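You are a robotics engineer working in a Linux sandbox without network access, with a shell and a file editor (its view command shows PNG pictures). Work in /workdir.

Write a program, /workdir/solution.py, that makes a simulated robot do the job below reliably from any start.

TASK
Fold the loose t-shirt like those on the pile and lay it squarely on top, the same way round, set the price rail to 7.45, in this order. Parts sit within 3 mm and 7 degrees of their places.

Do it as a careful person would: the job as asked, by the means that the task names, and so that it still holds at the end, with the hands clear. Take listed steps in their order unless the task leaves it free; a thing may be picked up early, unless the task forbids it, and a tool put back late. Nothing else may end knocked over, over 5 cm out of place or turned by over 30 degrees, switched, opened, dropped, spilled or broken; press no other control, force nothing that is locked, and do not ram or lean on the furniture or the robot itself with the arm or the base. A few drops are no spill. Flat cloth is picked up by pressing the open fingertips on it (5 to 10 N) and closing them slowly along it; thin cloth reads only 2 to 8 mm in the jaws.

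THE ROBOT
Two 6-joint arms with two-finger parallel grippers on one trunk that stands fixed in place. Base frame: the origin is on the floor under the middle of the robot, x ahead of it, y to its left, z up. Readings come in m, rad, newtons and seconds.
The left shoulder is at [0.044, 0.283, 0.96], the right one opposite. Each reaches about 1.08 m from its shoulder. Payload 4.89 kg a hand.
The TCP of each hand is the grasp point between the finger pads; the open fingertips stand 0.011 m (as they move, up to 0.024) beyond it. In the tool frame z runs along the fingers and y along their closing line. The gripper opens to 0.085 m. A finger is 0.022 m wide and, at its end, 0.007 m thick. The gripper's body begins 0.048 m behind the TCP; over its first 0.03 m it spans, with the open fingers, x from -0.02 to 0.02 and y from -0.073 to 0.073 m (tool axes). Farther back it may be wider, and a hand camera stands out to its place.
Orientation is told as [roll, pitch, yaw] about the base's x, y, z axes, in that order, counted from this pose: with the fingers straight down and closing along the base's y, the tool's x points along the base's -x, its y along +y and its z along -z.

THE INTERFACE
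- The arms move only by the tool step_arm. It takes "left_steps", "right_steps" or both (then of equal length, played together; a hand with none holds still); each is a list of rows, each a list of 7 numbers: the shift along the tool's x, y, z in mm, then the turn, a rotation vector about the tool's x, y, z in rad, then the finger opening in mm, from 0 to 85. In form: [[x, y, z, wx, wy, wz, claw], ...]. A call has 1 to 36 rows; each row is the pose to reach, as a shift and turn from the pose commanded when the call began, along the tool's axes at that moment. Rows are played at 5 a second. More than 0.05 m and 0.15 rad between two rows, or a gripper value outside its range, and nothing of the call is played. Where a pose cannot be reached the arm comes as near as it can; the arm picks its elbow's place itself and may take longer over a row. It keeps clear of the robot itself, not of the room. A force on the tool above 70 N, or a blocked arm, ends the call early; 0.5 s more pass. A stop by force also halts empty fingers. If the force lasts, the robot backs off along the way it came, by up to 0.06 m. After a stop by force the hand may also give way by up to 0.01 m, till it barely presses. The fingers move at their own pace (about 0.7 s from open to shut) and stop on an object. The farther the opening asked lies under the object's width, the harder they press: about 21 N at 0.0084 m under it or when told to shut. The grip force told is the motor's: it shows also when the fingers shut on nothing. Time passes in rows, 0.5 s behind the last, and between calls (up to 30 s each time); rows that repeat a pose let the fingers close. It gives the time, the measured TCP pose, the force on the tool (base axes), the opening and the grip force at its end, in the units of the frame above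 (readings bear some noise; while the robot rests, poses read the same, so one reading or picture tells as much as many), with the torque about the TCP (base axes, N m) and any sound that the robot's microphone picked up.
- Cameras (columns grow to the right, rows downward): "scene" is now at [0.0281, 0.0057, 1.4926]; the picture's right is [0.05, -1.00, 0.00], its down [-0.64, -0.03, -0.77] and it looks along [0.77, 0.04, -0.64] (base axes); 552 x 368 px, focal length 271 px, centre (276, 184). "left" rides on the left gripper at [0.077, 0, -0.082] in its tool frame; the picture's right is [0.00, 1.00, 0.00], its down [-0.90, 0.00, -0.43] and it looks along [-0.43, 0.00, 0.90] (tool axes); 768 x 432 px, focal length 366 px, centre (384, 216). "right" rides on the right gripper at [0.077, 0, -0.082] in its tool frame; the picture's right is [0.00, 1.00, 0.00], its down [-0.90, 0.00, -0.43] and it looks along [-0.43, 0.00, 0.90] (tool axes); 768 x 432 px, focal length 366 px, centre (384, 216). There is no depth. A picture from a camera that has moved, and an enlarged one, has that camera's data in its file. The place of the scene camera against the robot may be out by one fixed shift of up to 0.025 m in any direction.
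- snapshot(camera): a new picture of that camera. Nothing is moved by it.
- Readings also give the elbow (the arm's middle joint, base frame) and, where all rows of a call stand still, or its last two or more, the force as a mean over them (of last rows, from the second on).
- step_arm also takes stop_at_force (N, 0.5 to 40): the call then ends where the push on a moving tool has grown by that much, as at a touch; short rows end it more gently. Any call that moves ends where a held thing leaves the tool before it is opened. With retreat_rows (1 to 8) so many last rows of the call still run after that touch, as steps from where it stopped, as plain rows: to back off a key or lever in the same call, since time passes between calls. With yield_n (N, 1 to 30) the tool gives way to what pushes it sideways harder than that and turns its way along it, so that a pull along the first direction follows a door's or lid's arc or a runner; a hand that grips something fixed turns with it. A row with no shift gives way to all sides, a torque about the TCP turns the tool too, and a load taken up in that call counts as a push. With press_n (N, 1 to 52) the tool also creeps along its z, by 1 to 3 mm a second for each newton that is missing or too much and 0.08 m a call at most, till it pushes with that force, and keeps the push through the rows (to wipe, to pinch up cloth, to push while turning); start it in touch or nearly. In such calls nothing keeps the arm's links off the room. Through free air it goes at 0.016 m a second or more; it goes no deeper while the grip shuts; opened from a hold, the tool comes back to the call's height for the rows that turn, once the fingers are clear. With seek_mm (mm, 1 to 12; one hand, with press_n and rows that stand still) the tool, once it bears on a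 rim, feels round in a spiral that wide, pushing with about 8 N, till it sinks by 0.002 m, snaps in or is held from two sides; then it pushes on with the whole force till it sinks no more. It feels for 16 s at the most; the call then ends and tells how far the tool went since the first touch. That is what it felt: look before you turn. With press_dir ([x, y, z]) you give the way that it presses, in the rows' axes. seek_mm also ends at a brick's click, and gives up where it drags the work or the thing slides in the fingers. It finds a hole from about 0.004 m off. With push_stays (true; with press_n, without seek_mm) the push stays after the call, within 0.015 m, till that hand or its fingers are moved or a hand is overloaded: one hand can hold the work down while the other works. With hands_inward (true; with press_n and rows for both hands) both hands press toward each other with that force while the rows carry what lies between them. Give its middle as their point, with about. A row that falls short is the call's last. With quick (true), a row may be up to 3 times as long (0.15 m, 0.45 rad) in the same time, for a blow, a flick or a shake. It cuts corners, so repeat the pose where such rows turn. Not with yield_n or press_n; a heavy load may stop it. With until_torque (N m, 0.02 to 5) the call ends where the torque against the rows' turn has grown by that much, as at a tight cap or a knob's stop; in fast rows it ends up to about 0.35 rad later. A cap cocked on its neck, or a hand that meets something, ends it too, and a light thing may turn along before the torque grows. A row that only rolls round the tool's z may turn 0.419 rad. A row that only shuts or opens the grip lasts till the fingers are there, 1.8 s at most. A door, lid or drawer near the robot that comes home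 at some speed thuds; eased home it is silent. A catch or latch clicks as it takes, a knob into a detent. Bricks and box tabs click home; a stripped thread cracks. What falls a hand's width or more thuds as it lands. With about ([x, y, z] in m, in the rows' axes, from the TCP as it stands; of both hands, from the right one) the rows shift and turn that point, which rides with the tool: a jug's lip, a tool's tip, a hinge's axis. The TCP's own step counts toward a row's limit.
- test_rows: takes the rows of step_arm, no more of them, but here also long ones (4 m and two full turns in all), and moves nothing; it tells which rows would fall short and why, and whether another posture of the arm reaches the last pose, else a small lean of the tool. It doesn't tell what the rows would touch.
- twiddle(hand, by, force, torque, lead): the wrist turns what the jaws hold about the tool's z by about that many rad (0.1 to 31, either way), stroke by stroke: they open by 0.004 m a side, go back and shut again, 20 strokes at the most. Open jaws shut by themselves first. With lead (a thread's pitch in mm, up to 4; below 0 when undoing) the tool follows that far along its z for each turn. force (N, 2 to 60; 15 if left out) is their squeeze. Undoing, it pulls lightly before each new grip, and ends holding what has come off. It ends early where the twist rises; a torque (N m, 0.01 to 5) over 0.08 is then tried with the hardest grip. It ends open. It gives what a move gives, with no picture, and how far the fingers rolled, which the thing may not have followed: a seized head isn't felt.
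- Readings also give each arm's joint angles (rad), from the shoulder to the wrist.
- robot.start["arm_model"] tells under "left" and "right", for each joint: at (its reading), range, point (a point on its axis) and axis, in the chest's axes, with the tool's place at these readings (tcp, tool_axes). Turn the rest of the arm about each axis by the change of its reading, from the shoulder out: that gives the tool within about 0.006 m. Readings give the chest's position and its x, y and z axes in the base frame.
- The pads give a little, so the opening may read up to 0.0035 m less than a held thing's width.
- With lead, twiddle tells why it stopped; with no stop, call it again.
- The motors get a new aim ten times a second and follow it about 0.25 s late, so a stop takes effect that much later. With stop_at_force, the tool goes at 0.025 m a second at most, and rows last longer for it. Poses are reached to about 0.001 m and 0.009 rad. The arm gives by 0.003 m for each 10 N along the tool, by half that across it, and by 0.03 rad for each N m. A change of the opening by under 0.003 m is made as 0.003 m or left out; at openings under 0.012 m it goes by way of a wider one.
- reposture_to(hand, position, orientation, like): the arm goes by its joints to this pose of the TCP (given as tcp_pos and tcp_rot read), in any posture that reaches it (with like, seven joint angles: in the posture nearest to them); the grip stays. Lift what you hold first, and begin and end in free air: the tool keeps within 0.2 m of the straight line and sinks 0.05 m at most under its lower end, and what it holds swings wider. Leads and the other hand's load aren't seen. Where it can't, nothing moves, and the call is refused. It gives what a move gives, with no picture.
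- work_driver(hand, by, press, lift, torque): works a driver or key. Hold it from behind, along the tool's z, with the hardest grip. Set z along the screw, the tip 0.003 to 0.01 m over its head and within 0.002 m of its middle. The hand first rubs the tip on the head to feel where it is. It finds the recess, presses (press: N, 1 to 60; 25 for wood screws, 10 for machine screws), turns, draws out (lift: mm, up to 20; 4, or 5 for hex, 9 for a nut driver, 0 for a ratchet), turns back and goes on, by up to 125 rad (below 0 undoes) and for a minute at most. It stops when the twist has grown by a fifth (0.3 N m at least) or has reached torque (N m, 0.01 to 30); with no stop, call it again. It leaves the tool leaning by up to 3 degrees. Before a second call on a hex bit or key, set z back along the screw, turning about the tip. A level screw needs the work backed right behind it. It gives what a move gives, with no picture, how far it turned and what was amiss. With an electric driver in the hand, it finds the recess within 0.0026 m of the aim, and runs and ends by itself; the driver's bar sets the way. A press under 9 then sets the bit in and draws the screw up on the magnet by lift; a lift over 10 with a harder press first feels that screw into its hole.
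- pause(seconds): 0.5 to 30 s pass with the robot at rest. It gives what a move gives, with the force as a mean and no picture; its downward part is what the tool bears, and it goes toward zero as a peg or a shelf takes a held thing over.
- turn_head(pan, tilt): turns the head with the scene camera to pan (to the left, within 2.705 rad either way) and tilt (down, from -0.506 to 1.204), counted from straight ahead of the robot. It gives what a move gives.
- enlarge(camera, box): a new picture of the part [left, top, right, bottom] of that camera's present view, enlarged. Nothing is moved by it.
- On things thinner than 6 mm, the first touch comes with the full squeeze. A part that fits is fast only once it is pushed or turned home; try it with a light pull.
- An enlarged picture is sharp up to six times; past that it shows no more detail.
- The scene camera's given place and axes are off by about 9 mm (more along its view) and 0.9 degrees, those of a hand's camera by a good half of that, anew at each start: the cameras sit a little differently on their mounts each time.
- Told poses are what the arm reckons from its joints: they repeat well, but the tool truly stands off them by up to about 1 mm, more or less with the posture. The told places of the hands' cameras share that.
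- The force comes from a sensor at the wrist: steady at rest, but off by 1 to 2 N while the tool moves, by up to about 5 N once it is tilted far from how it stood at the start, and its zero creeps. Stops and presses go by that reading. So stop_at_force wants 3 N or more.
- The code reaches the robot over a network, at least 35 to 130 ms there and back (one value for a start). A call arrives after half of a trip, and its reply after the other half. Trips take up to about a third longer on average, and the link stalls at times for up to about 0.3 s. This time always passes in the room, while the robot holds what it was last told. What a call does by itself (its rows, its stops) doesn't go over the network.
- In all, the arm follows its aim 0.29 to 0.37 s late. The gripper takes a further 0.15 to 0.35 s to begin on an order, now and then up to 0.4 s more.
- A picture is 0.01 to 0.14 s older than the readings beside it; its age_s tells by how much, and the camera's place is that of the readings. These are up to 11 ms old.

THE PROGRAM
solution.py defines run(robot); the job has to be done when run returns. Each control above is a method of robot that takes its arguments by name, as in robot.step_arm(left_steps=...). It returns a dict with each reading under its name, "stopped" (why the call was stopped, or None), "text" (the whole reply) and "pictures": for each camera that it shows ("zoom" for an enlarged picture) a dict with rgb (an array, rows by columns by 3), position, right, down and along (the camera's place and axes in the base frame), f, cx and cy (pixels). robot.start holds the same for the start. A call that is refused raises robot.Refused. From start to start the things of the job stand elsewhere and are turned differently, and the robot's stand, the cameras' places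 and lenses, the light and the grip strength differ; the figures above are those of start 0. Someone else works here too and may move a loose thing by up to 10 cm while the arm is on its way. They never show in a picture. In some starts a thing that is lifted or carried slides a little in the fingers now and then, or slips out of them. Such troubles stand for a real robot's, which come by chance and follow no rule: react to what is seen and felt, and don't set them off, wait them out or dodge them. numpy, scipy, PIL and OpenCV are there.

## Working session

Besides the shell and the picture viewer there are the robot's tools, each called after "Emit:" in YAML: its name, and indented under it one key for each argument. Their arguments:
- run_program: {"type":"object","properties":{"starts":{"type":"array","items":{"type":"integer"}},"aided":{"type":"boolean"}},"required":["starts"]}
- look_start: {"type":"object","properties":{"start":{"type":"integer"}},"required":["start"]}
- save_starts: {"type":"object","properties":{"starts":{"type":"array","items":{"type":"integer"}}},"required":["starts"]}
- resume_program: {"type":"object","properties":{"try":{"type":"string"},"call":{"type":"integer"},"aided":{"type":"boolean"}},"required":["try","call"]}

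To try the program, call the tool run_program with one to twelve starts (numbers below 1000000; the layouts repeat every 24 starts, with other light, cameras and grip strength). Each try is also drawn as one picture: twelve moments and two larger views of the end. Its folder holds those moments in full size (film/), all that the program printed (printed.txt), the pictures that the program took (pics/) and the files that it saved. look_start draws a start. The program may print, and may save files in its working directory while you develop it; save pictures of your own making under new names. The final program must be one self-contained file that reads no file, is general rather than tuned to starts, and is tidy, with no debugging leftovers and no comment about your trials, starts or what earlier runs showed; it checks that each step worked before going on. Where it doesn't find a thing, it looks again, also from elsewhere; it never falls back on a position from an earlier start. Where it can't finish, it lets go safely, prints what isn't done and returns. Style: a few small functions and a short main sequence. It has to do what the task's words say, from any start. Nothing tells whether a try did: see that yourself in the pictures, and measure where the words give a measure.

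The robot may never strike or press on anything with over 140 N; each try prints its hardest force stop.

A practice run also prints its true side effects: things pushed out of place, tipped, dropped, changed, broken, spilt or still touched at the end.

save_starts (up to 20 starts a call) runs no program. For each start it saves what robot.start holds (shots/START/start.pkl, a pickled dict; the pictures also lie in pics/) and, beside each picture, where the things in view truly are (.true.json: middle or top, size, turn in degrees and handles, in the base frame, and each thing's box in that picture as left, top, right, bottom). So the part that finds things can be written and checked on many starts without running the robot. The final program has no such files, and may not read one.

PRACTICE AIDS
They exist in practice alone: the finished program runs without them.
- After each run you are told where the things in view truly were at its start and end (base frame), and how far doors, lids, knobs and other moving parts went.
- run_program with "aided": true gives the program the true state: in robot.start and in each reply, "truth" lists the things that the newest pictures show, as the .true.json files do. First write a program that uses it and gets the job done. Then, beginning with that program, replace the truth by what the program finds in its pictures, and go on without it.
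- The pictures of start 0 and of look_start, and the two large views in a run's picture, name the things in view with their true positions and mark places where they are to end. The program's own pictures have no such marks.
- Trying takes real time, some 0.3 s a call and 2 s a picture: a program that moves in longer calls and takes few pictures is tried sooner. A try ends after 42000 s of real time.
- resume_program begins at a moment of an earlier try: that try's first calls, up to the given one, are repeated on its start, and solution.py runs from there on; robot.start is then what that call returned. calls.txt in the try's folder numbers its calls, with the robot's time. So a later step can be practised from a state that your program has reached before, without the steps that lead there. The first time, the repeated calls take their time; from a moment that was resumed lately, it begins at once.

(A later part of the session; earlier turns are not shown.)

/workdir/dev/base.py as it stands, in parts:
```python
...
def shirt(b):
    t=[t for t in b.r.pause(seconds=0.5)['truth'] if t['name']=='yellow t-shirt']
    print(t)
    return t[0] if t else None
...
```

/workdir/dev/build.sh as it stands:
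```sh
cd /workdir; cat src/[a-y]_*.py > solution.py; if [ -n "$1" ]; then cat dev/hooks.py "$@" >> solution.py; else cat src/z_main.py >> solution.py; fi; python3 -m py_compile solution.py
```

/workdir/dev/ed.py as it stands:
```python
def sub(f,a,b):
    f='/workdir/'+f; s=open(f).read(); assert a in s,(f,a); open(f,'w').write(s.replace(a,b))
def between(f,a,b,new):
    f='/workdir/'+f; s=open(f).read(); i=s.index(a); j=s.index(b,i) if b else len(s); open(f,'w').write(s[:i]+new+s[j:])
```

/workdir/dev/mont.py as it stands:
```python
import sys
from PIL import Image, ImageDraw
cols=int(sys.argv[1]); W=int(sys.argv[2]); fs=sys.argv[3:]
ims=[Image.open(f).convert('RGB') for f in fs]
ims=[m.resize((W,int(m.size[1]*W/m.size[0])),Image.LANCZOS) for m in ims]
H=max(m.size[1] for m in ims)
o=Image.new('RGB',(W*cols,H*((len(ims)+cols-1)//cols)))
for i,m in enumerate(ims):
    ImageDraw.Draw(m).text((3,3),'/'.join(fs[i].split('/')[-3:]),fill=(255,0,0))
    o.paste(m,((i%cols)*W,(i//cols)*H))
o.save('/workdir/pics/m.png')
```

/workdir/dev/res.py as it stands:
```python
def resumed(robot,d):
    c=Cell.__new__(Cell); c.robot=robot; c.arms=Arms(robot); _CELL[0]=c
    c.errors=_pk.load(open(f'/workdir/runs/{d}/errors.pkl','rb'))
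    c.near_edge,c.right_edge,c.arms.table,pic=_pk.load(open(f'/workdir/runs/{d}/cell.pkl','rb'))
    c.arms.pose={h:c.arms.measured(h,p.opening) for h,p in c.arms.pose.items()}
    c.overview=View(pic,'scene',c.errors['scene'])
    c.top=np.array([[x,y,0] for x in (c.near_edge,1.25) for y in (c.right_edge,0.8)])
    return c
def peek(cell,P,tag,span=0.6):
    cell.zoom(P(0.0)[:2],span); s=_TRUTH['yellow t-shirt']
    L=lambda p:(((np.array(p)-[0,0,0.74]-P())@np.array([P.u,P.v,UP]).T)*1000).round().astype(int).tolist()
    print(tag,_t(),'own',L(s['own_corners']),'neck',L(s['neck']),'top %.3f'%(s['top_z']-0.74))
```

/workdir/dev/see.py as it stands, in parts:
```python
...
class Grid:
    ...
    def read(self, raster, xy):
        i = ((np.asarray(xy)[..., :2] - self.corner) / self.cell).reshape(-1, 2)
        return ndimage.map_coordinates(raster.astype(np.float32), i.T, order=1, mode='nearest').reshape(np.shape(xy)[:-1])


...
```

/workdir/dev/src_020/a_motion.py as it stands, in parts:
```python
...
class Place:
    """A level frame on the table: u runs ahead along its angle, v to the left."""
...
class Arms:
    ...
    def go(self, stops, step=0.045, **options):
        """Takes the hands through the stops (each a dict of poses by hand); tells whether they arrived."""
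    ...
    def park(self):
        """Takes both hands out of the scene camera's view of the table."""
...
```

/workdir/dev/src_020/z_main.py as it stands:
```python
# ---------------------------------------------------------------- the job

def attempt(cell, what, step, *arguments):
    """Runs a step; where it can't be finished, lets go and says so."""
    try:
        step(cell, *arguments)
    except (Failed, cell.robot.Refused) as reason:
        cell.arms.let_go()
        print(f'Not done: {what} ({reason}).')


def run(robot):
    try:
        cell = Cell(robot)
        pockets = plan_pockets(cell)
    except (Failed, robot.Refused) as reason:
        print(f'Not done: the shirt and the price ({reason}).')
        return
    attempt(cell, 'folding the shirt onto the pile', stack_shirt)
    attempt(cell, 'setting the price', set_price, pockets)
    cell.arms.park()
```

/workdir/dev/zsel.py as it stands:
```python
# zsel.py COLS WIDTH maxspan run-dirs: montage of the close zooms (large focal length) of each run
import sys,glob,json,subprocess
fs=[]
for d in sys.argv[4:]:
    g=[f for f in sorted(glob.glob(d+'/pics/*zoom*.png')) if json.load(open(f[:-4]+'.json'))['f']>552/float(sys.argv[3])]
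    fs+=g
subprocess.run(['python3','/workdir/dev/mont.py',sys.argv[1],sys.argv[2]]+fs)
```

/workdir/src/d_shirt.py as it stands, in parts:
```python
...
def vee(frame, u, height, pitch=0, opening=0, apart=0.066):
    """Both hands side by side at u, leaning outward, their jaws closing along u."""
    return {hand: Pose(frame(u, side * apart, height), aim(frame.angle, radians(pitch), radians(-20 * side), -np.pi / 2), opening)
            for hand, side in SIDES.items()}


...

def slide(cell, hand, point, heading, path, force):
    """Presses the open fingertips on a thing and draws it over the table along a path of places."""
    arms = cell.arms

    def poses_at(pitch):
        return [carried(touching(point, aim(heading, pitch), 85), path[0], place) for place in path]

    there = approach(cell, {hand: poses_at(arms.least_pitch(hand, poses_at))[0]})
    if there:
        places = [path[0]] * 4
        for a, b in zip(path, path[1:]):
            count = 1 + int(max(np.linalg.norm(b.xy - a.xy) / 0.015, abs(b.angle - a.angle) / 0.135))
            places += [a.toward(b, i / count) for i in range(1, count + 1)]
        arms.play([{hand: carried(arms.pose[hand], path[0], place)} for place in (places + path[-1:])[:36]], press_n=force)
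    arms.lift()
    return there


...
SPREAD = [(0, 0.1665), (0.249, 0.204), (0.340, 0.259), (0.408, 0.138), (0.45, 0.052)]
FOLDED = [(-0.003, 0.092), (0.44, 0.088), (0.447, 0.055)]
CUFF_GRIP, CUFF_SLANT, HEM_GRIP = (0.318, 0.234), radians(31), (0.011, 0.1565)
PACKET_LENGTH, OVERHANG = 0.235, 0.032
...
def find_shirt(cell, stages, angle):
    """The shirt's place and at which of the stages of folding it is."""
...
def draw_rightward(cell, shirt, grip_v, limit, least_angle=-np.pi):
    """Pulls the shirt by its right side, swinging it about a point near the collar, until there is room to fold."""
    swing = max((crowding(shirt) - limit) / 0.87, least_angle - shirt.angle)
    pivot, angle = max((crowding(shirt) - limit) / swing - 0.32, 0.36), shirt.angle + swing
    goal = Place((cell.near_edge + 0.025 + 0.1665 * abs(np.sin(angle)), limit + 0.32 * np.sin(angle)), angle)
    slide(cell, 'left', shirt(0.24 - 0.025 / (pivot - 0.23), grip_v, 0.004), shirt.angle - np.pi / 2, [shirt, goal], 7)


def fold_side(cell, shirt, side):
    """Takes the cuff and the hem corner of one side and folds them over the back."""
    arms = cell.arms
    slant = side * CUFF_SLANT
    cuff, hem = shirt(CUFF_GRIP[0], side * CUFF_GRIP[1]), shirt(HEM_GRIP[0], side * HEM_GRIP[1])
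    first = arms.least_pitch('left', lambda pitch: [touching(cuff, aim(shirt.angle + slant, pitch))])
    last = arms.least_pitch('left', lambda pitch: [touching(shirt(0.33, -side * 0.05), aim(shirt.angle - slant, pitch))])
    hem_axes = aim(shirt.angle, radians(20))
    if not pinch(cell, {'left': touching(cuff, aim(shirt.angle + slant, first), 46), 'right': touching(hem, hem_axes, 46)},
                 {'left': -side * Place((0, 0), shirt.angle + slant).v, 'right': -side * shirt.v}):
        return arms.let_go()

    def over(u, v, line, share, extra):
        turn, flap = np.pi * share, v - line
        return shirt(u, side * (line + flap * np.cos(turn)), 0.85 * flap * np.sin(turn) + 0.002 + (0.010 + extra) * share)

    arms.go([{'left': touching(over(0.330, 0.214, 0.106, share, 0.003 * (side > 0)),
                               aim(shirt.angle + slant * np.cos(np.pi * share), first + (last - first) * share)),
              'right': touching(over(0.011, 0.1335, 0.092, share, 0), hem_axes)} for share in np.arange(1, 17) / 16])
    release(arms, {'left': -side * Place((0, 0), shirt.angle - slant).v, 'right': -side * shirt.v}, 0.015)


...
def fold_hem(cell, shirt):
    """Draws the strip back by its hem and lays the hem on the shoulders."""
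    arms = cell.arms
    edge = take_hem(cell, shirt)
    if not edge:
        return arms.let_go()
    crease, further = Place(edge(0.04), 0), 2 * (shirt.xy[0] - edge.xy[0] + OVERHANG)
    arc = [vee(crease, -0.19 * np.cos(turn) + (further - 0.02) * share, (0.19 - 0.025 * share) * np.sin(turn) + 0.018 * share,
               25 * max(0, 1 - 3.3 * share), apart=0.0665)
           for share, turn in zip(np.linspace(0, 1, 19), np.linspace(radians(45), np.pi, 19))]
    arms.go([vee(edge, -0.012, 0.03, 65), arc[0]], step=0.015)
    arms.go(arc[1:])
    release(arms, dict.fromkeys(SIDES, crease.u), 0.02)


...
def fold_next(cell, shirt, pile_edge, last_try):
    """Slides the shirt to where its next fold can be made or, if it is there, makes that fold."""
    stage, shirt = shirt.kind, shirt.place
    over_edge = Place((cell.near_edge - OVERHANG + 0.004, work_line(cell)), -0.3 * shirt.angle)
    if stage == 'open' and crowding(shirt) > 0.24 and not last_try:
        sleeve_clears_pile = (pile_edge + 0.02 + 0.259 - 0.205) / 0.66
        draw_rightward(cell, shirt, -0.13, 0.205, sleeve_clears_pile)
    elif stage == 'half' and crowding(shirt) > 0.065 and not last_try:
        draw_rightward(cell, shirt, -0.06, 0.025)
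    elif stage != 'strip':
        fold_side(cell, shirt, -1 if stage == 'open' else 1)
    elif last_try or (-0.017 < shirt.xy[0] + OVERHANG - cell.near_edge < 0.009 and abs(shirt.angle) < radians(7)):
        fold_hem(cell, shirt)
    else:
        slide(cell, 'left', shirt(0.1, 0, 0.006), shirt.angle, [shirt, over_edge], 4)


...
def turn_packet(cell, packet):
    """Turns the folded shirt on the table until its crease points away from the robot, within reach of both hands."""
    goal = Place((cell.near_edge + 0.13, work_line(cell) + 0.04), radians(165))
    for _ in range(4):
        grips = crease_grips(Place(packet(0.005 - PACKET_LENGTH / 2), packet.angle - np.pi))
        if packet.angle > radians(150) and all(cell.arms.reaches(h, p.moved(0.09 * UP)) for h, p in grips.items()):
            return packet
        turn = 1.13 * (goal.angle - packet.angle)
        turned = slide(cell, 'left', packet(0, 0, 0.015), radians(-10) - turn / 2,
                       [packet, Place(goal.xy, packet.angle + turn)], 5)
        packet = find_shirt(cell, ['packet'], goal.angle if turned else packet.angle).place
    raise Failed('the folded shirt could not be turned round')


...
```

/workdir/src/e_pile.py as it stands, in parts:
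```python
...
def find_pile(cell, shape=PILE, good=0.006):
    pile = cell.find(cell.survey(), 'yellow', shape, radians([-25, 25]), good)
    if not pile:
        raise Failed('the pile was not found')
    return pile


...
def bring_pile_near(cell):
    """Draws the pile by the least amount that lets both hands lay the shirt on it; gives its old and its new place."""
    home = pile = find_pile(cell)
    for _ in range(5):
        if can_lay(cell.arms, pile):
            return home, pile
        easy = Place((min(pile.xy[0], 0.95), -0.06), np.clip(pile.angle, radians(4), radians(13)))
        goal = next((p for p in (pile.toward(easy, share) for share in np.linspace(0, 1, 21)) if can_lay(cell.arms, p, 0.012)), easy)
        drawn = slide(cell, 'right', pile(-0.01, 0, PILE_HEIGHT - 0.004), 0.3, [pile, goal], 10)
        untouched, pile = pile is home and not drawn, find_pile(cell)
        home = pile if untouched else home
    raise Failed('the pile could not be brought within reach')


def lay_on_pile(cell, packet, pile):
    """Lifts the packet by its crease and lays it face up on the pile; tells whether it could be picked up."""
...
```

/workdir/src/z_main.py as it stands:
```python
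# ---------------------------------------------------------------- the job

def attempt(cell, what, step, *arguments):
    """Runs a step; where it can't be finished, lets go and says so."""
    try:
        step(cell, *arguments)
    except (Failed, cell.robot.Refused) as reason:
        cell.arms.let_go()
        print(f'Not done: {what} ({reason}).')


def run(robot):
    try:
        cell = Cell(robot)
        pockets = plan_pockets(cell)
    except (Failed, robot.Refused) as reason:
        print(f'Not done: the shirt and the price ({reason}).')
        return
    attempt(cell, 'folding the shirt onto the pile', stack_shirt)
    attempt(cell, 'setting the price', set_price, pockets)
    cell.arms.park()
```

```bash
cd /workdir && cat runs/021_start7/log.txt | cut -c1-200; python3 dev/mont.py 5 384 $(ls runs/021_start7/pics/*.png | tail -19)
```

```text
find_shirt -> packet 6.9mm (0.752 0.194 158.6) t=417 
      true corners [[-91, 98], [-104, -84], [100, -91], [110, 93]] own [[102, -38], [103, 16], [39, -22], [29, 33]] neck [111, 2] z 0.002 top 0.039
find_pile -> (0.921 -0.096 -5.0) t=417 
find_crease -> (0.851 0.154 -24.8) t=417 
      true corners [[-9, -98], [-7, 85], [-212, 80], [-210, -104]] own [[-211, 27], [-208, -26], [-146, 15], [-133, -39]] neck [-217, -13] z 0.002 top 0.039
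before t=417 own [[-211, 27, 7], [-208, -26, 4], [-146, 15, 17], [-133, -39, 6]] neck [-217, -13, 2] top 0.039
holds_cloth -> True t=427 5.3 7.1
pinched t=427 own [[-210, 33, 7], [-208, -22, 4], [-147, 18, 17], [-136, -36, 6]] neck [-218, -9, 2] top 0.038
lift t=428 own [[-213, 34, 7], [-211, -21, 4], [-148, 19, 17], [-138, -36, 7]] neck [-221, -8, 2] top 0.053
lift t=430 own [[-167, 28, 6], [-164, -24, 4], [-130, 17, 39], [-114, -38, 44]] neck [-175, -11, 2] top 0.182
lift t=432 own [[-141, 67, 92], [-146, -50, 96], [-150, 17, 153], [-132, -30, 152]] neck [-130, -13, 79] top 0.301
waited t=432 own [[-138, 68, 92], [-143, -50, 95], [-147, 17, 152], [-131, -30, 151]] neck [-125, -12, 79] top 0.301
far t=442 own [[117, 65, 76], [114, -53, 84], [103, 11, 142], [120, -13, 129]] neck [133, -15, 75] top 0.283
down t=444 own [[107, 67, 40], [102, -52, 44], [96, 13, 102], [112, -12, 88]] neck [124, -14, 34] top 0.243
lay t=446 own [[108, 76, 18], [104, -52, 45], [83, 12, 59], [110, -10, 53]] neck [118, -13, 5] top 0.198
lay t=448 own [[107, 78, 18], [104, -53, 45], [85, 12, 49], [115, -10, 52]] neck [121, -16, 5] top 0.154
lay t=450 own [[110, 77, 27], [103, -54, 44], [72, 10, 52], [95, -13, 63]] neck [122, -20, 16] top 0.110
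lay t=452 own [[94, 78, 45], [86, -53, 50], [41, 13, 47], [59, -13, 61]] neck [114, -16, 42] top 0.077
end t=461 own [[95, 77, 45], [85, -54, 49], [41, 12, 48], [59, -13, 60]] neck [114, -18, 42] top 0.078
```

View /workdir/pics/m.png

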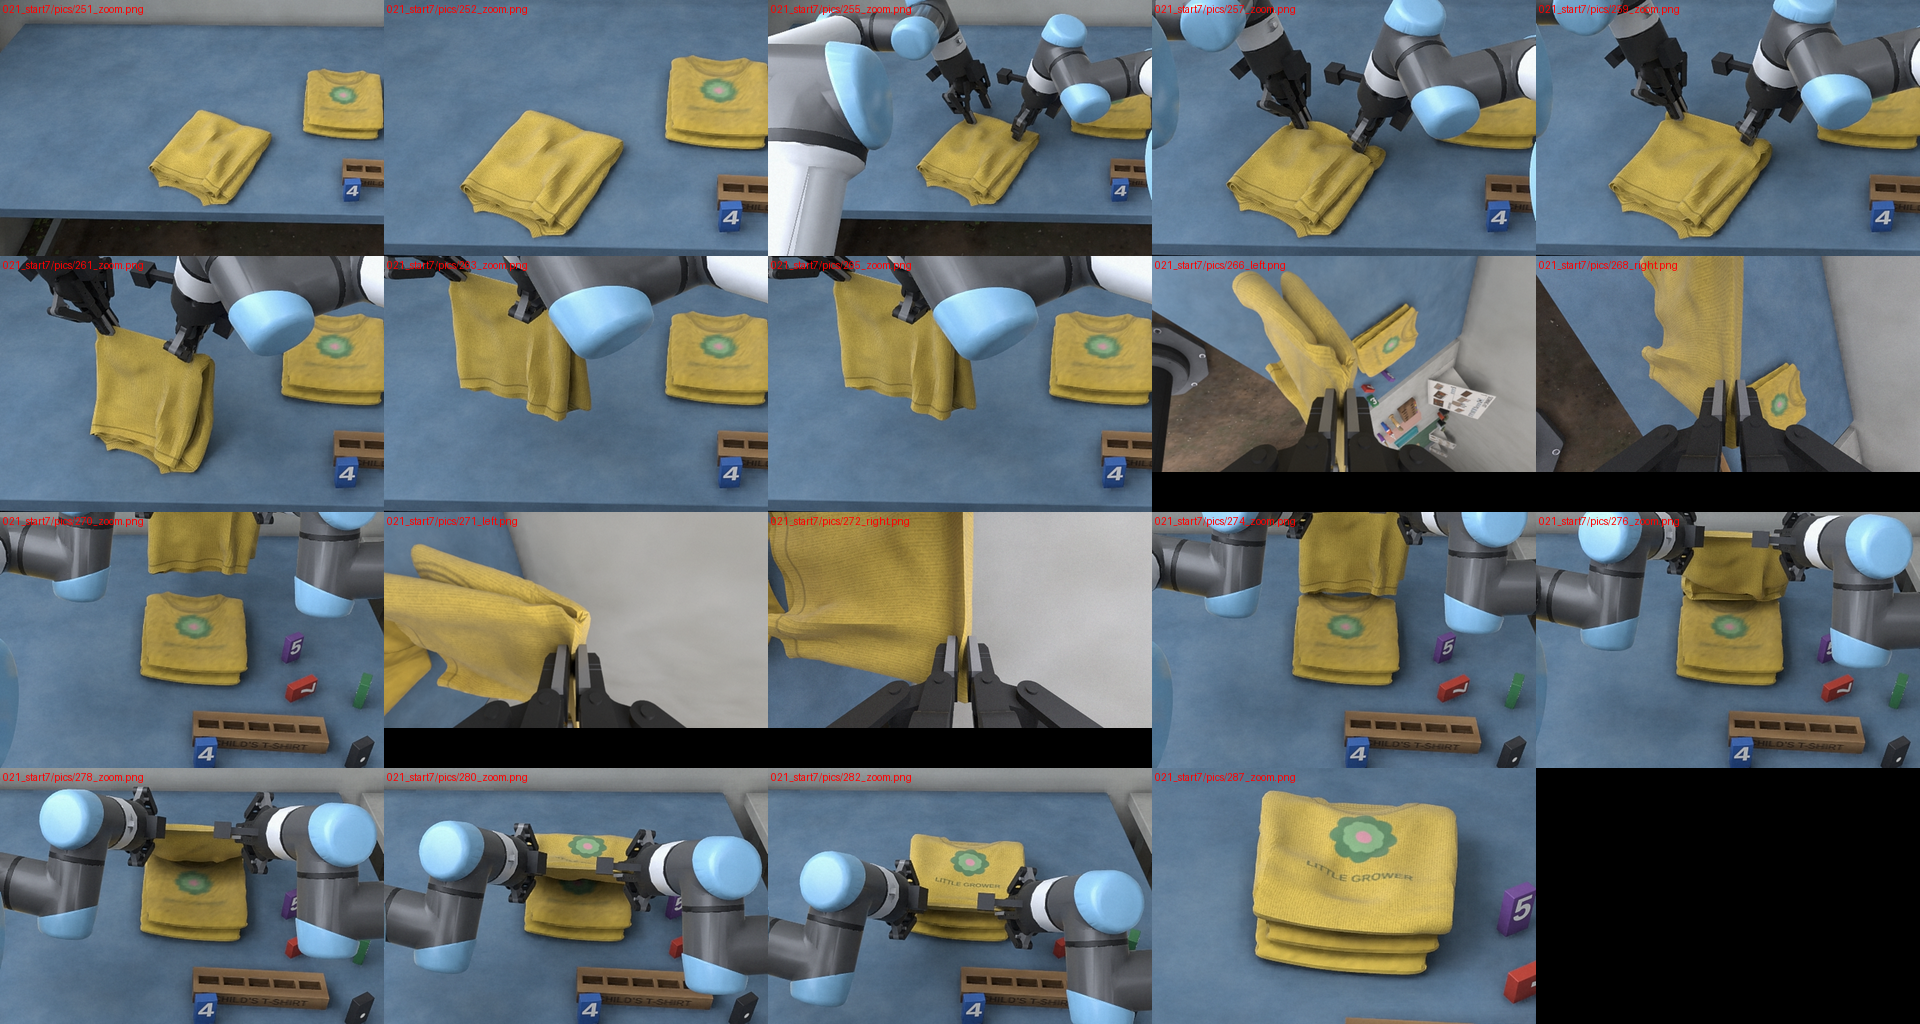

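```bash
cd /workdir && cat > dev/g2.py <<'E'
_slide=slide
def slide(cell,hand,point,heading,path,force): return _slide(cell,hand,point,heading,path,12)
def run(robot):
    cell=resumed(robot,'020_start7'); arms=cell.arms
    packet=turn_packet(cell,find_shirt(cell,['packet'],0).place)
    pile=find_pile(cell)
    lay_on_pile(cell,packet,pile); arms.park(); peek(cell,pile,'end',0.35)
E
bash dev/build.sh dev/res.py dev/g2.py
```

```text
(no output)
```

Emit:
resume_program:
  try: "020_start7"
  call: 199
  aided: true

```text
start 7: the program ran to its end; ended at 469 s after 31 calls; force stops 0; side effects: none; picture: runs/022_start7/film.png
truly, at the start (base frame, m): yellow t-shirt middle [0.887, 0.335, 0.742], its own corners (two of the hem, then the upper outer ends) [[0.652, 0.174, 0.742], [0.66, 0.507, 0.742], [1.008, 0.585, 0.743], [0.996, 0.081, 0.743]], the middle of its top edge [1.09, 0.331, 0.742], 100% lying open; price rail middle [0.691, -0.182, 0.753], turned -93.0 degrees; green pound tile middle [0.771, -0.358, 0.766], turned -25.0 degrees; red seven tile middle [0.721, 0.081, 0.766], turned -142.0 degrees; black point tile middle [0.622, 0.152, 0.766], turned 20.0 degrees; blue four tile middle [0.636, -0.095, 0.766], turned 95.0 degrees; purple five tile middle [0.787, 0.082, 0.766], turned -117.0 degrees; folded yellow t-shirt middle [0.922, -0.1, 0.771], turned -93.0 degrees; folded yellow t-shirt middle [0.92, -0.1, 0.75], turned -96.0 degrees
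truly, at the end (base frame, m): yellow t-shirt middle [0.919, -0.097, 0.794], its own corners (two of the hem, then the upper outer ends) [[1.014, -0.001, 0.784], [1.001, -0.14, 0.787], [0.965, -0.085, 0.791], [0.975, -0.115, 0.801]], the middle of its top edge [1.032, -0.12, 0.783], 32% lying open; price rail middle [0.691, -0.182, 0.753], turned -93.0 degrees; green pound tile middle [0.771, -0.358, 0.766], turned -25.0 degrees; red seven tile middle [0.786, -0.265, 0.755], turned -150.0 degrees; black point tile middle [0.639, -0.319, 0.766], turned -60.0 degrees; blue four tile middle [0.636, -0.095, 0.766], turned 95.0 degrees; purple five tile middle [0.875, -0.265, 0.766], turned 120.0 degrees; blue seed tube middle [0.736, -0.75, 0.769], turned -90.0 degrees; dust blower middle [0.736, -0.816, 0.782], turned -90.0 degrees; soil tamper middle [0.803, -0.75, 0.775], turned -90.0 degrees; purple seed tube middle [0.669, -0.882, 0.769], turned -90.0 degrees; yellow seed tube middle [0.803, -0.816, 0.769], turned -90.0 degrees; red seed tube middle [0.736, -0.882, 0.769], turned -90.0 degrees
```

```bash
cd /workdir && cat runs/022_start7/log.txt | cut -c1-200; python3 dev/zsel.py 3 552 0.45 runs/022_start7
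```

```text
find_shirt -> packet 6.3mm (0.764 0.156 -1.3) t=401 
      true corners [[-118, -97], [79, -98], [83, 95], [-117, 92]] own [[84, -35], [82, 15], [20, -22], [6, 29]] neck [89, 4] z 0.002 top 0.032
find_shirt -> packet 6.2mm (0.755 0.196 179.9) t=419 
      true corners [[-91, 96], [-102, -87], [103, -95], [109, 93]] own [[103, -37], [103, 16], [40, -24], [28, 31]] neck [111, 4] z 0.002 top 0.031
find_shirt -> packet 6.8mm (0.729 0.194 164.6) t=433 
      true corners [[-92, 99], [-104, -86], [99, -95], [105, 98]] own [[102, -37], [102, 16], [39, -24], [30, 32]] neck [111, 4] z 0.002 top 0.031
find_pile -> (0.921 -0.096 -5.1) t=433 
find_crease -> (0.832 0.165 -19.0) t=433 
      true corners [[-9, -99], [-8, 86], [-211, 83], [-205, -111]] own [[-210, 25], [-208, -28], [-147, 15], [-134, -40]] neck [-217, -16] z 0.002 top 0.031
holds_cloth -> True t=443 6.8 6.5
end t=469 own [[84, 103, 44], [84, -36, 47], [43, 15, 51], [55, -14, 61]] neck [113, -14, 43] top 0.074
```

View /workdir/pics/m.png

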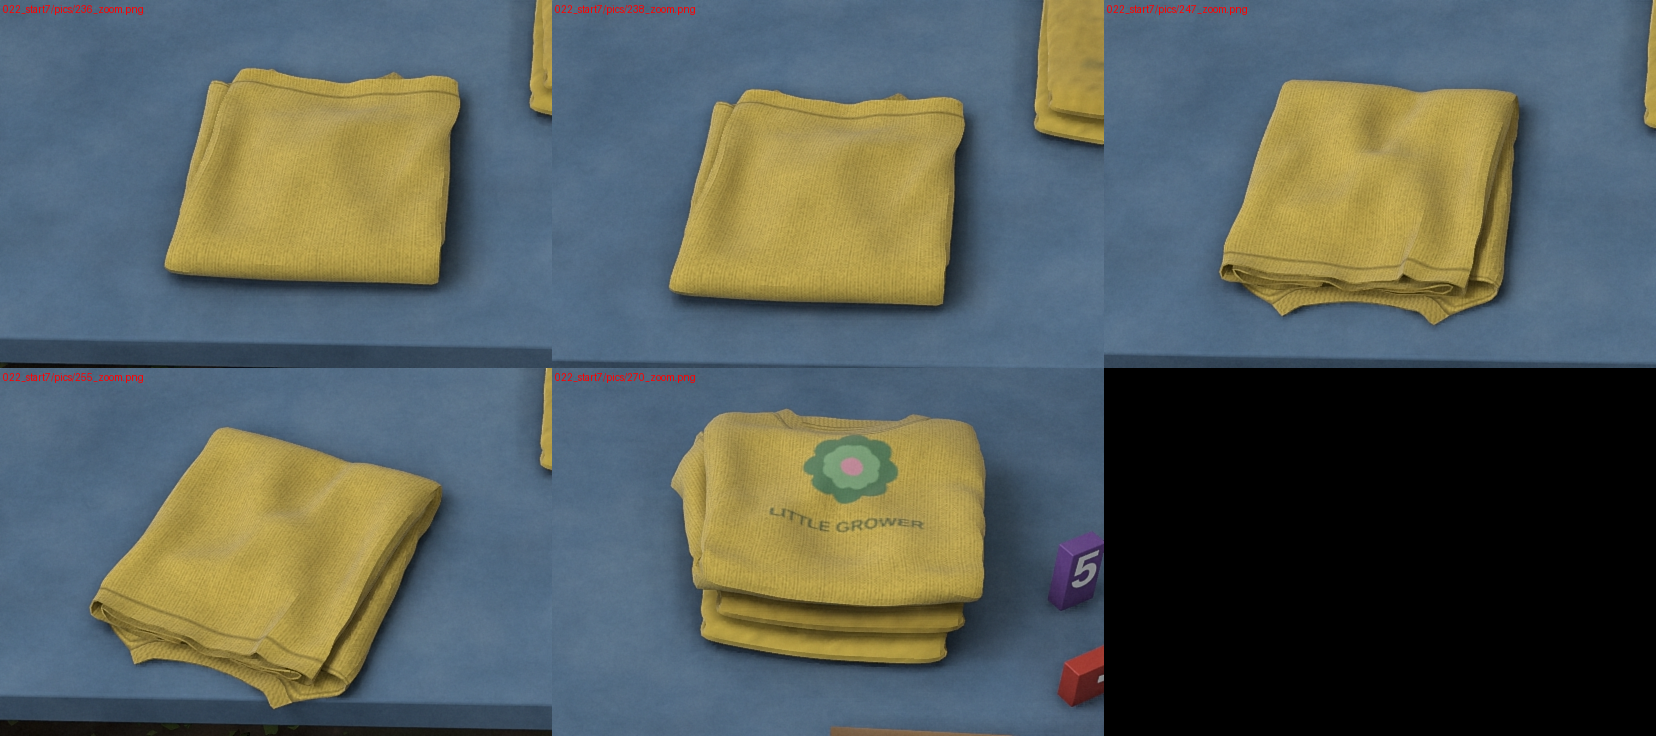

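```bash
cd /workdir && python3 - <<'E'
import sys; sys.path.insert(0,'dev')
from ed import *
f='src/d_shirt.py'
sub(f,'def slide(cell, hand, point, heading, path, force):','def slide(cell, hand, point, heading, path):')
sub(f,'press_n=force)','press_n=10)')
sub(f,'[shirt, goal], 7)','[shirt, goal])')
sub(f,'[shirt, over_edge], 4)','[shirt, over_edge])')
sub(f,'''[packet, Place(goal.xy, packet.angle + turn)], 5)''','''[packet, Place(goal.xy, packet.angle + turn)])''')
sub(f,'turn = 1.13 * (goal.angle','turn = 1.04 * (goal.angle')
sub(f,'-0.3 * shirt.angle)','-0.05 * shirt.angle)')
sub(f,'OVERHANG + 0.004, work_line','OVERHANG + 0.006, work_line')
sub('src/e_pile.py','[pile, goal], 10)','[pile, goal])')
sub(f,'FOLDED = [(-0.003, 0.092), (0.44, 0.088), (0.447, 0.055)]','FOLDED = [(-0.003, 0.081), (0.44, 0.09), (0.447, 0.055)]')
sub(f,'over(0.330, 0.214, 0.106,','over(0.330, 0.214, 0.107,')
sub(f,'over(0.011, 0.1335, 0.092,','over(0.011, 0.1335, 0.080,')
between(f,"    crease, further = Place(edge(0.04), 0)","    arms.go([vee(edge, -0.012",'''    crease, further = Place(edge() + 0.04 * shirt.u, shirt.angle), 2 * (shirt.xy[0] - edge.xy[0] + OVERHANG) - 0.015
    arc = [vee(Place(crease(-0.19 * np.cos(turn) + further * share), 2 * shirt.angle * share), 0,
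               (0.19 - 0.025 * share) * np.sin(turn) + 0.018 * share, 25 * max(0, 1 - 3.3 * share), apart=0.0665)
           for share, turn in zip(np.linspace(0, 1, 19), np.linspace(radians(45), np.pi, 19))]
''')
E
python3 - <<'E'
s=open('/workdir/src/z_main.py').read().replace("    attempt(cell, 'setting the price', set_price, pockets)\n","")
open('/workdir/dev/main_shirt.py','w').write(s)
E
bash dev/build.sh dev/main_shirt.py
```

```text
(no output)
```

Emit:
run_program:
  starts: [1,7,10,18,2,3]
  aided: true

```text
start 1: the program ran to its end; ended at 358 s after 174 calls; force stops 0; side effects: none; picture: runs/023_start1/film.png
truly, at the start (base frame, m): yellow t-shirt middle [0.928, 0.319, 0.742], its own corners (two of the hem, then the upper outer ends) [[0.674, 0.19, 0.742], [0.725, 0.519, 0.742], [1.08, 0.55, 0.743], [1.003, 0.052, 0.743]], the middle of its top edge [1.129, 0.288, 0.742], 100% lying open; price rail middle [0.69, -0.257, 0.753], turned 82.0 degrees; green pound tile middle [0.7, 0.069, 0.766], turned 41.0 degrees; red seven tile middle [0.726, 0.003, 0.766], turned 164.0 degrees; black point tile middle [0.778, -0.089, 0.766], turned 19.0 degrees; blue four tile middle [0.706, -0.083, 0.766], turned -57.0 degrees; purple five tile middle [0.635, -0.063, 0.766], turned 136.0 degrees
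truly, at the end (base frame, m): yellow t-shirt middle [0.964, -0.091, 0.795], its own corners (two of the hem, then the upper outer ends) [[1.056, -0.005, 0.783], [1.047, -0.179, 0.783], [1.017, -0.084, 0.791], [1.006, -0.105, 0.798]], the middle of its top edge [1.073, -0.085, 0.782], 31% lying open; price rail middle [0.69, -0.257, 0.753], turned 82.0 degrees; green pound tile middle [0.647, -0.124, 0.766], turned -60.0 degrees; red seven tile middle [0.791, -0.249, 0.766], turned 120.0 degrees; black point tile middle [0.784, -0.311, 0.766], turned -60.0 degrees; blue four tile middle [0.706, -0.083, 0.766], turned -57.0 degrees; purple five tile middle [0.635, -0.063, 0.766], turned 136.0 degrees; blue seed tube middle [0.736, -0.75, 0.769], turned -90.0 degrees; soil tamper middle [0.803, -0.75, 0.775], turned -90.0 degrees; dust blower middle [0.736, -0.816, 0.782], turned -90.0 degrees; purple seed tube middle [0.669, -0.882, 0.769], turned -90.0 degrees; yellow seed tube middle [0.803, -0.816, 0.769], turned -90.0 degrees; red seed tube middle [0.736, -0.882, 0.769], turned -90.0 degrees

start 7: the program ran to its end; ended at 373 s after 179 calls; force stops 0; side effects: none; picture: runs/023_start7/film.png
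truly, at the start (base frame, m): yellow t-shirt middle [0.887, 0.335, 0.742], its own corners (two of the hem, then the upper outer ends) [[0.652, 0.174, 0.742], [0.66, 0.507, 0.742], [1.008, 0.585, 0.743], [0.996, 0.081, 0.743]], the middle of its top edge [1.09, 0.331, 0.742], 100% lying open; price rail middle [0.691, -0.182, 0.753], turned -93.0 degrees; green pound tile middle [0.771, -0.358, 0.766], turned -25.0 degrees; red seven tile middle [0.721, 0.081, 0.766], turned -142.0 degrees; black point tile middle [0.622, 0.152, 0.766], turned 20.0 degrees; blue four tile middle [0.636, -0.095, 0.766], turned 95.0 degrees; purple five tile middle [0.787, 0.082, 0.766], turned -117.0 degrees; folded yellow t-shirt middle [0.922, -0.1, 0.771], turned -93.0 degrees; folded yellow t-shirt middle [0.92, -0.1, 0.75], turned -96.0 degrees
truly, at the end (base frame, m): yellow t-shirt middle [0.92, -0.101, 0.794], its own corners (two of the hem, then the upper outer ends) [[1.01, -0.082, 0.789], [0.992, -0.15, 0.79], [0.986, -0.118, 0.79], [0.97, -0.095, 0.8]], the middle of its top edge [1.038, -0.095, 0.78], 30% lying open; price rail middle [0.691, -0.182, 0.753], turned -93.0 degrees; green pound tile middle [0.771, -0.358, 0.766], turned -25.0 degrees; red seven tile middle [0.785, -0.266, 0.766], turned 120.0 degrees; black point tile middle [0.64, -0.32, 0.766], turned -60.0 degrees; blue four tile middle [0.636, -0.095, 0.766], turned 95.0 degrees; purple five tile middle [0.877, -0.339, 0.766], turned 120.0 degrees; blue seed tube middle [0.736, -0.75, 0.769], turned -90.0 degrees; soil tamper middle [0.803, -0.75, 0.775], turned -90.0 degrees; dust blower middle [0.736, -0.816, 0.782], turned -90.0 degrees; purple seed tube middle [0.669, -0.882, 0.769], turned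 -90.0 degrees; yellow seed tube middle [0.803, -0.816, 0.769], turned -90.0 degrees; red seed tube middle [0.736, -0.882, 0.769], turned -90.0 degrees

start 10: the program ran to its end; ended at 569 s after 270 calls; force stops 0; side effects: none; picture: runs/023_start10/film.png
truly, at the start (base frame, m): yellow t-shirt middle [0.923, 0.347, 0.742], its own corners (two of the hem, then the upper outer ends) [[0.668, 0.219, 0.742], [0.72, 0.548, 0.742], [1.076, 0.578, 0.743], [0.996, 0.08, 0.742]], the middle of its top edge [1.123, 0.315, 0.742], 100% lying open; price rail middle [0.763, -0.166, 0.753], turned -90.0 degrees; green pound tile middle [0.702, -0.129, 0.766], turned 102.0 degrees; red seven tile middle [0.713, 0.069, 0.766], turned 101.0 degrees; black point tile middle [0.792, 0.026, 0.766], turned -130.0 degrees; blue four tile middle [0.853, 0.122, 0.766], turned 116.0 degrees; purple five tile middle [0.745, -0.013, 0.766], turned -91.0 degrees
truly, at the end (base frame, m): yellow t-shirt middle [0.949, -0.142, 0.794], its own corners (two of the hem, then the upper outer ends) [[1.002, -0.037, 0.783], [1.048, -0.183, 0.785], [0.989, -0.098, 0.792], [1.009, -0.141, 0.798]], the middle of its top edge [1.06, -0.102, 0.78], 32% lying open; price rail middle [0.763, -0.166, 0.753], turned -90.0 degrees; green pound tile middle [0.702, -0.129, 0.766], turned 102.0 degrees; red seven tile middle [0.689, -0.072, 0.766], turned -60.0 degrees; black point tile middle [0.692, -0.188, 0.766], turned 120.0 degrees; blue four tile middle [0.69, -0.248, 0.766], turned -60.0 degrees; purple five tile middle [0.694, -0.31, 0.766], turned 120.0 degrees; blue seed tube middle [0.786, -0.75, 0.769], turned -90.0 degrees; dust blower middle [0.786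, -0.816, 0.782], turned -90.0 degrees; soil tamper middle [0.853, -0.75, 0.775], turned -90.0 degrees; purple seed tube middle [0.719, -0.882, 0.769], turned -90.0 degrees; yellow seed tube middle [0.853, -0.816, 0.769], turned -90.0 degrees

start 18: the program ran to its end; ended at 371 s after 176 calls; force stops 0; side effects: none; picture: runs/023_start18/film.png
truly, at the start (base frame, m): yellow t-shirt middle [0.877, 0.276, 0.742], its own corners (two of the hem, then the upper outer ends) [[0.632, 0.13, 0.742], [0.661, 0.462, 0.742], [1.013, 0.518, 0.743], [0.97, 0.015, 0.743]], the middle of its top edge [1.079, 0.259, 0.742], 100% lying open; price rail middle [0.688, -0.239, 0.753], turned -82.0 degrees; green pound tile middle [0.615, -0.188, 0.766], turned 96.0 degrees; red seven tile middle [0.658, 0.014, 0.766], turned 24.0 degrees; black point tile middle [0.62, -0.302, 0.766], turned -112.0 degrees; blue four tile middle [0.731, -0.015, 0.766], turned -138.0 degrees; purple five tile middle [0.768, -0.471, 0.766], turned 59.0 degrees; folded yellow t-shirt middle [0.969, -0.275, 0.771], turned -121.0 degrees; folded yellow t-shirt middle [0.967, -0.267, 0.75], turned -124.0 degrees
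truly, at the end (base frame, m): yellow t-shirt middle [0.948, -0.276, 0.796], its own corners (two of the hem, then the upper outer ends) [[1.052, -0.251, 0.79], [1.004, -0.33, 0.79], [1.004, -0.281, 0.789], [0.982, -0.307, 0.806]], the middle of its top edge [1.059, -0.308, 0.778], 31% lying open; price rail middle [0.688, -0.239, 0.753], turned -82.0 degrees; green pound tile middle [0.615, -0.188, 0.766], turned 96.0 degrees; red seven tile middle [0.655, -0.072, 0.766], turned 120.0 degrees; black point tile middle [0.62, -0.302, 0.766], turned -112.0 degrees; blue four tile middle [0.758, -0.105, 0.766], turned 120.0 degrees; purple five tile middle [0.768, -0.471, 0.766], turned 59.0 degrees; blue seed tube middle [0.736, -0.85, 0.769], turned -90.0 degrees; soil tamper middle [0.803, -0.85, 0.775], turned -90.0 degrees

start 2: the program ran to its end; ended at 357 s after 162 calls; force stops 0; side effects: none; picture: runs/023_start2/film.png
truly, at the start (base frame, m): yellow t-shirt middle [0.891, 0.198, 0.742], its own corners (two of the hem, then the upper outer ends) [[0.657, 0.035, 0.742], [0.662, 0.368, 0.742], [1.01, 0.448, 0.743], [1.002, -0.057, 0.743]], the middle of its top edge [1.094, 0.194, 0.742], 100% lying open; price rail middle [0.715, -0.324, 0.753], turned -97.0 degrees; green pound tile middle [0.675, -0.054, 0.766], turned -147.0 degrees; red seven tile middle [0.695, -0.152, 0.766], turned 82.0 degrees; black point tile middle [0.653, -0.463, 0.766], turned 44.0 degrees; blue four tile middle [0.631, -0.044, 0.766], turned 72.0 degrees; purple five tile middle [0.649, -0.337, 0.766], turned -95.0 degrees
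truly, at the end (base frame, m): yellow t-shirt middle [1.003, -0.227, 0.796], its own corners (two of the hem, then the upper outer ends) [[1.096, -0.185, 0.789], [1.07, -0.254, 0.795], [1.066, -0.203, 0.797], [1.048, -0.257, 0.805]], the middle of its top edge [1.119, -0.219, 0.78], 28% lying open; price rail middle [0.715, -0.324, 0.753], turned -97.0 degrees; green pound tile middle [0.646, -0.108, 0.766], turned 120.0 degrees; red seven tile middle [0.695, -0.152, 0.766], turned 82.0 degrees; black point tile middle [0.653, -0.463, 0.766], turned 44.0 degrees; blue four tile middle [0.726, -0.071, 0.766], turned -60.0 degrees; purple five tile middle [0.649, -0.337, 0.766], turned -95.0 degrees; blue seed tube middle [0.736, -0.9, 0.769], turned -90.0 degrees

start 3: the program ran to its end; ended at 374 s after 189 calls; force stops 0; side effects: none; picture: runs/023_start3/film.png
truly, at the start (base frame, m): yellow t-shirt middle [0.959, 0.345, 0.742], its own corners (two of the hem, then the upper outer ends) [[0.709, 0.207, 0.742], [0.749, 0.538, 0.742], [1.104, 0.582, 0.743], [1.043, 0.081, 0.743]], the middle of its top edge [1.161, 0.32, 0.742], 100% lying open; price rail middle [0.77, -0.16, 0.753], turned -90.0 degrees; green pound tile middle [0.691, -0.195, 0.766], turned 0.0 degrees; red seven tile middle [0.714, -0.028, 0.766], turned -56.0 degrees; black point tile middle [0.698, -0.274, 0.766], turned -115.0 degrees; blue four tile middle [0.707, -0.133, 0.766], turned -127.0 degrees; purple five tile middle [0.811, 0.099, 0.766], turned -137.0 degrees
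truly, at the end (base frame, m): yellow t-shirt middle [0.982, -0.112, 0.793], its own corners (two of the hem, then the upper outer ends) [[1.039, -0.014, 0.767], [1.039, -0.179, 0.786], [1.038, -0.11, 0.789], [1.074, -0.046, 0.783]], the middle of its top edge [1.093, -0.15, 0.768], 34% lying open; price rail middle [0.77, -0.16, 0.753], turned -90.0 degrees; green pound tile middle [0.691, -0.195, 0.766], turned 0.0 degrees; red seven tile middle [0.69, -0.08, 0.766], turned -60.0 degrees; black point tile middle [0.698, -0.274, 0.766], turned -115.0 degrees; blue four tile middle [0.707, -0.133, 0.766], turned -127.0 degrees; purple five tile middle [0.87, -0.276, 0.766], turned 120.0 degrees; blue seed tube middle [0.786, -0.75, 0.769], turned -90.0 degrees; dust blower middle [0.786, -0.816, 0.782], turned -90.0 degrees; soil tamper middle [0.853, -0.75, 0.775], turned -90.0 degrees; purple seed tube middle [0.719, -0.882, 0.769], turned -90.0 degrees; yellow seed tube middle [0.853, -0.816, 0.769], turned -90.0 degrees; red seed tube middle [0.786, -0.882, 0.769], turned -90.0 degrees
```

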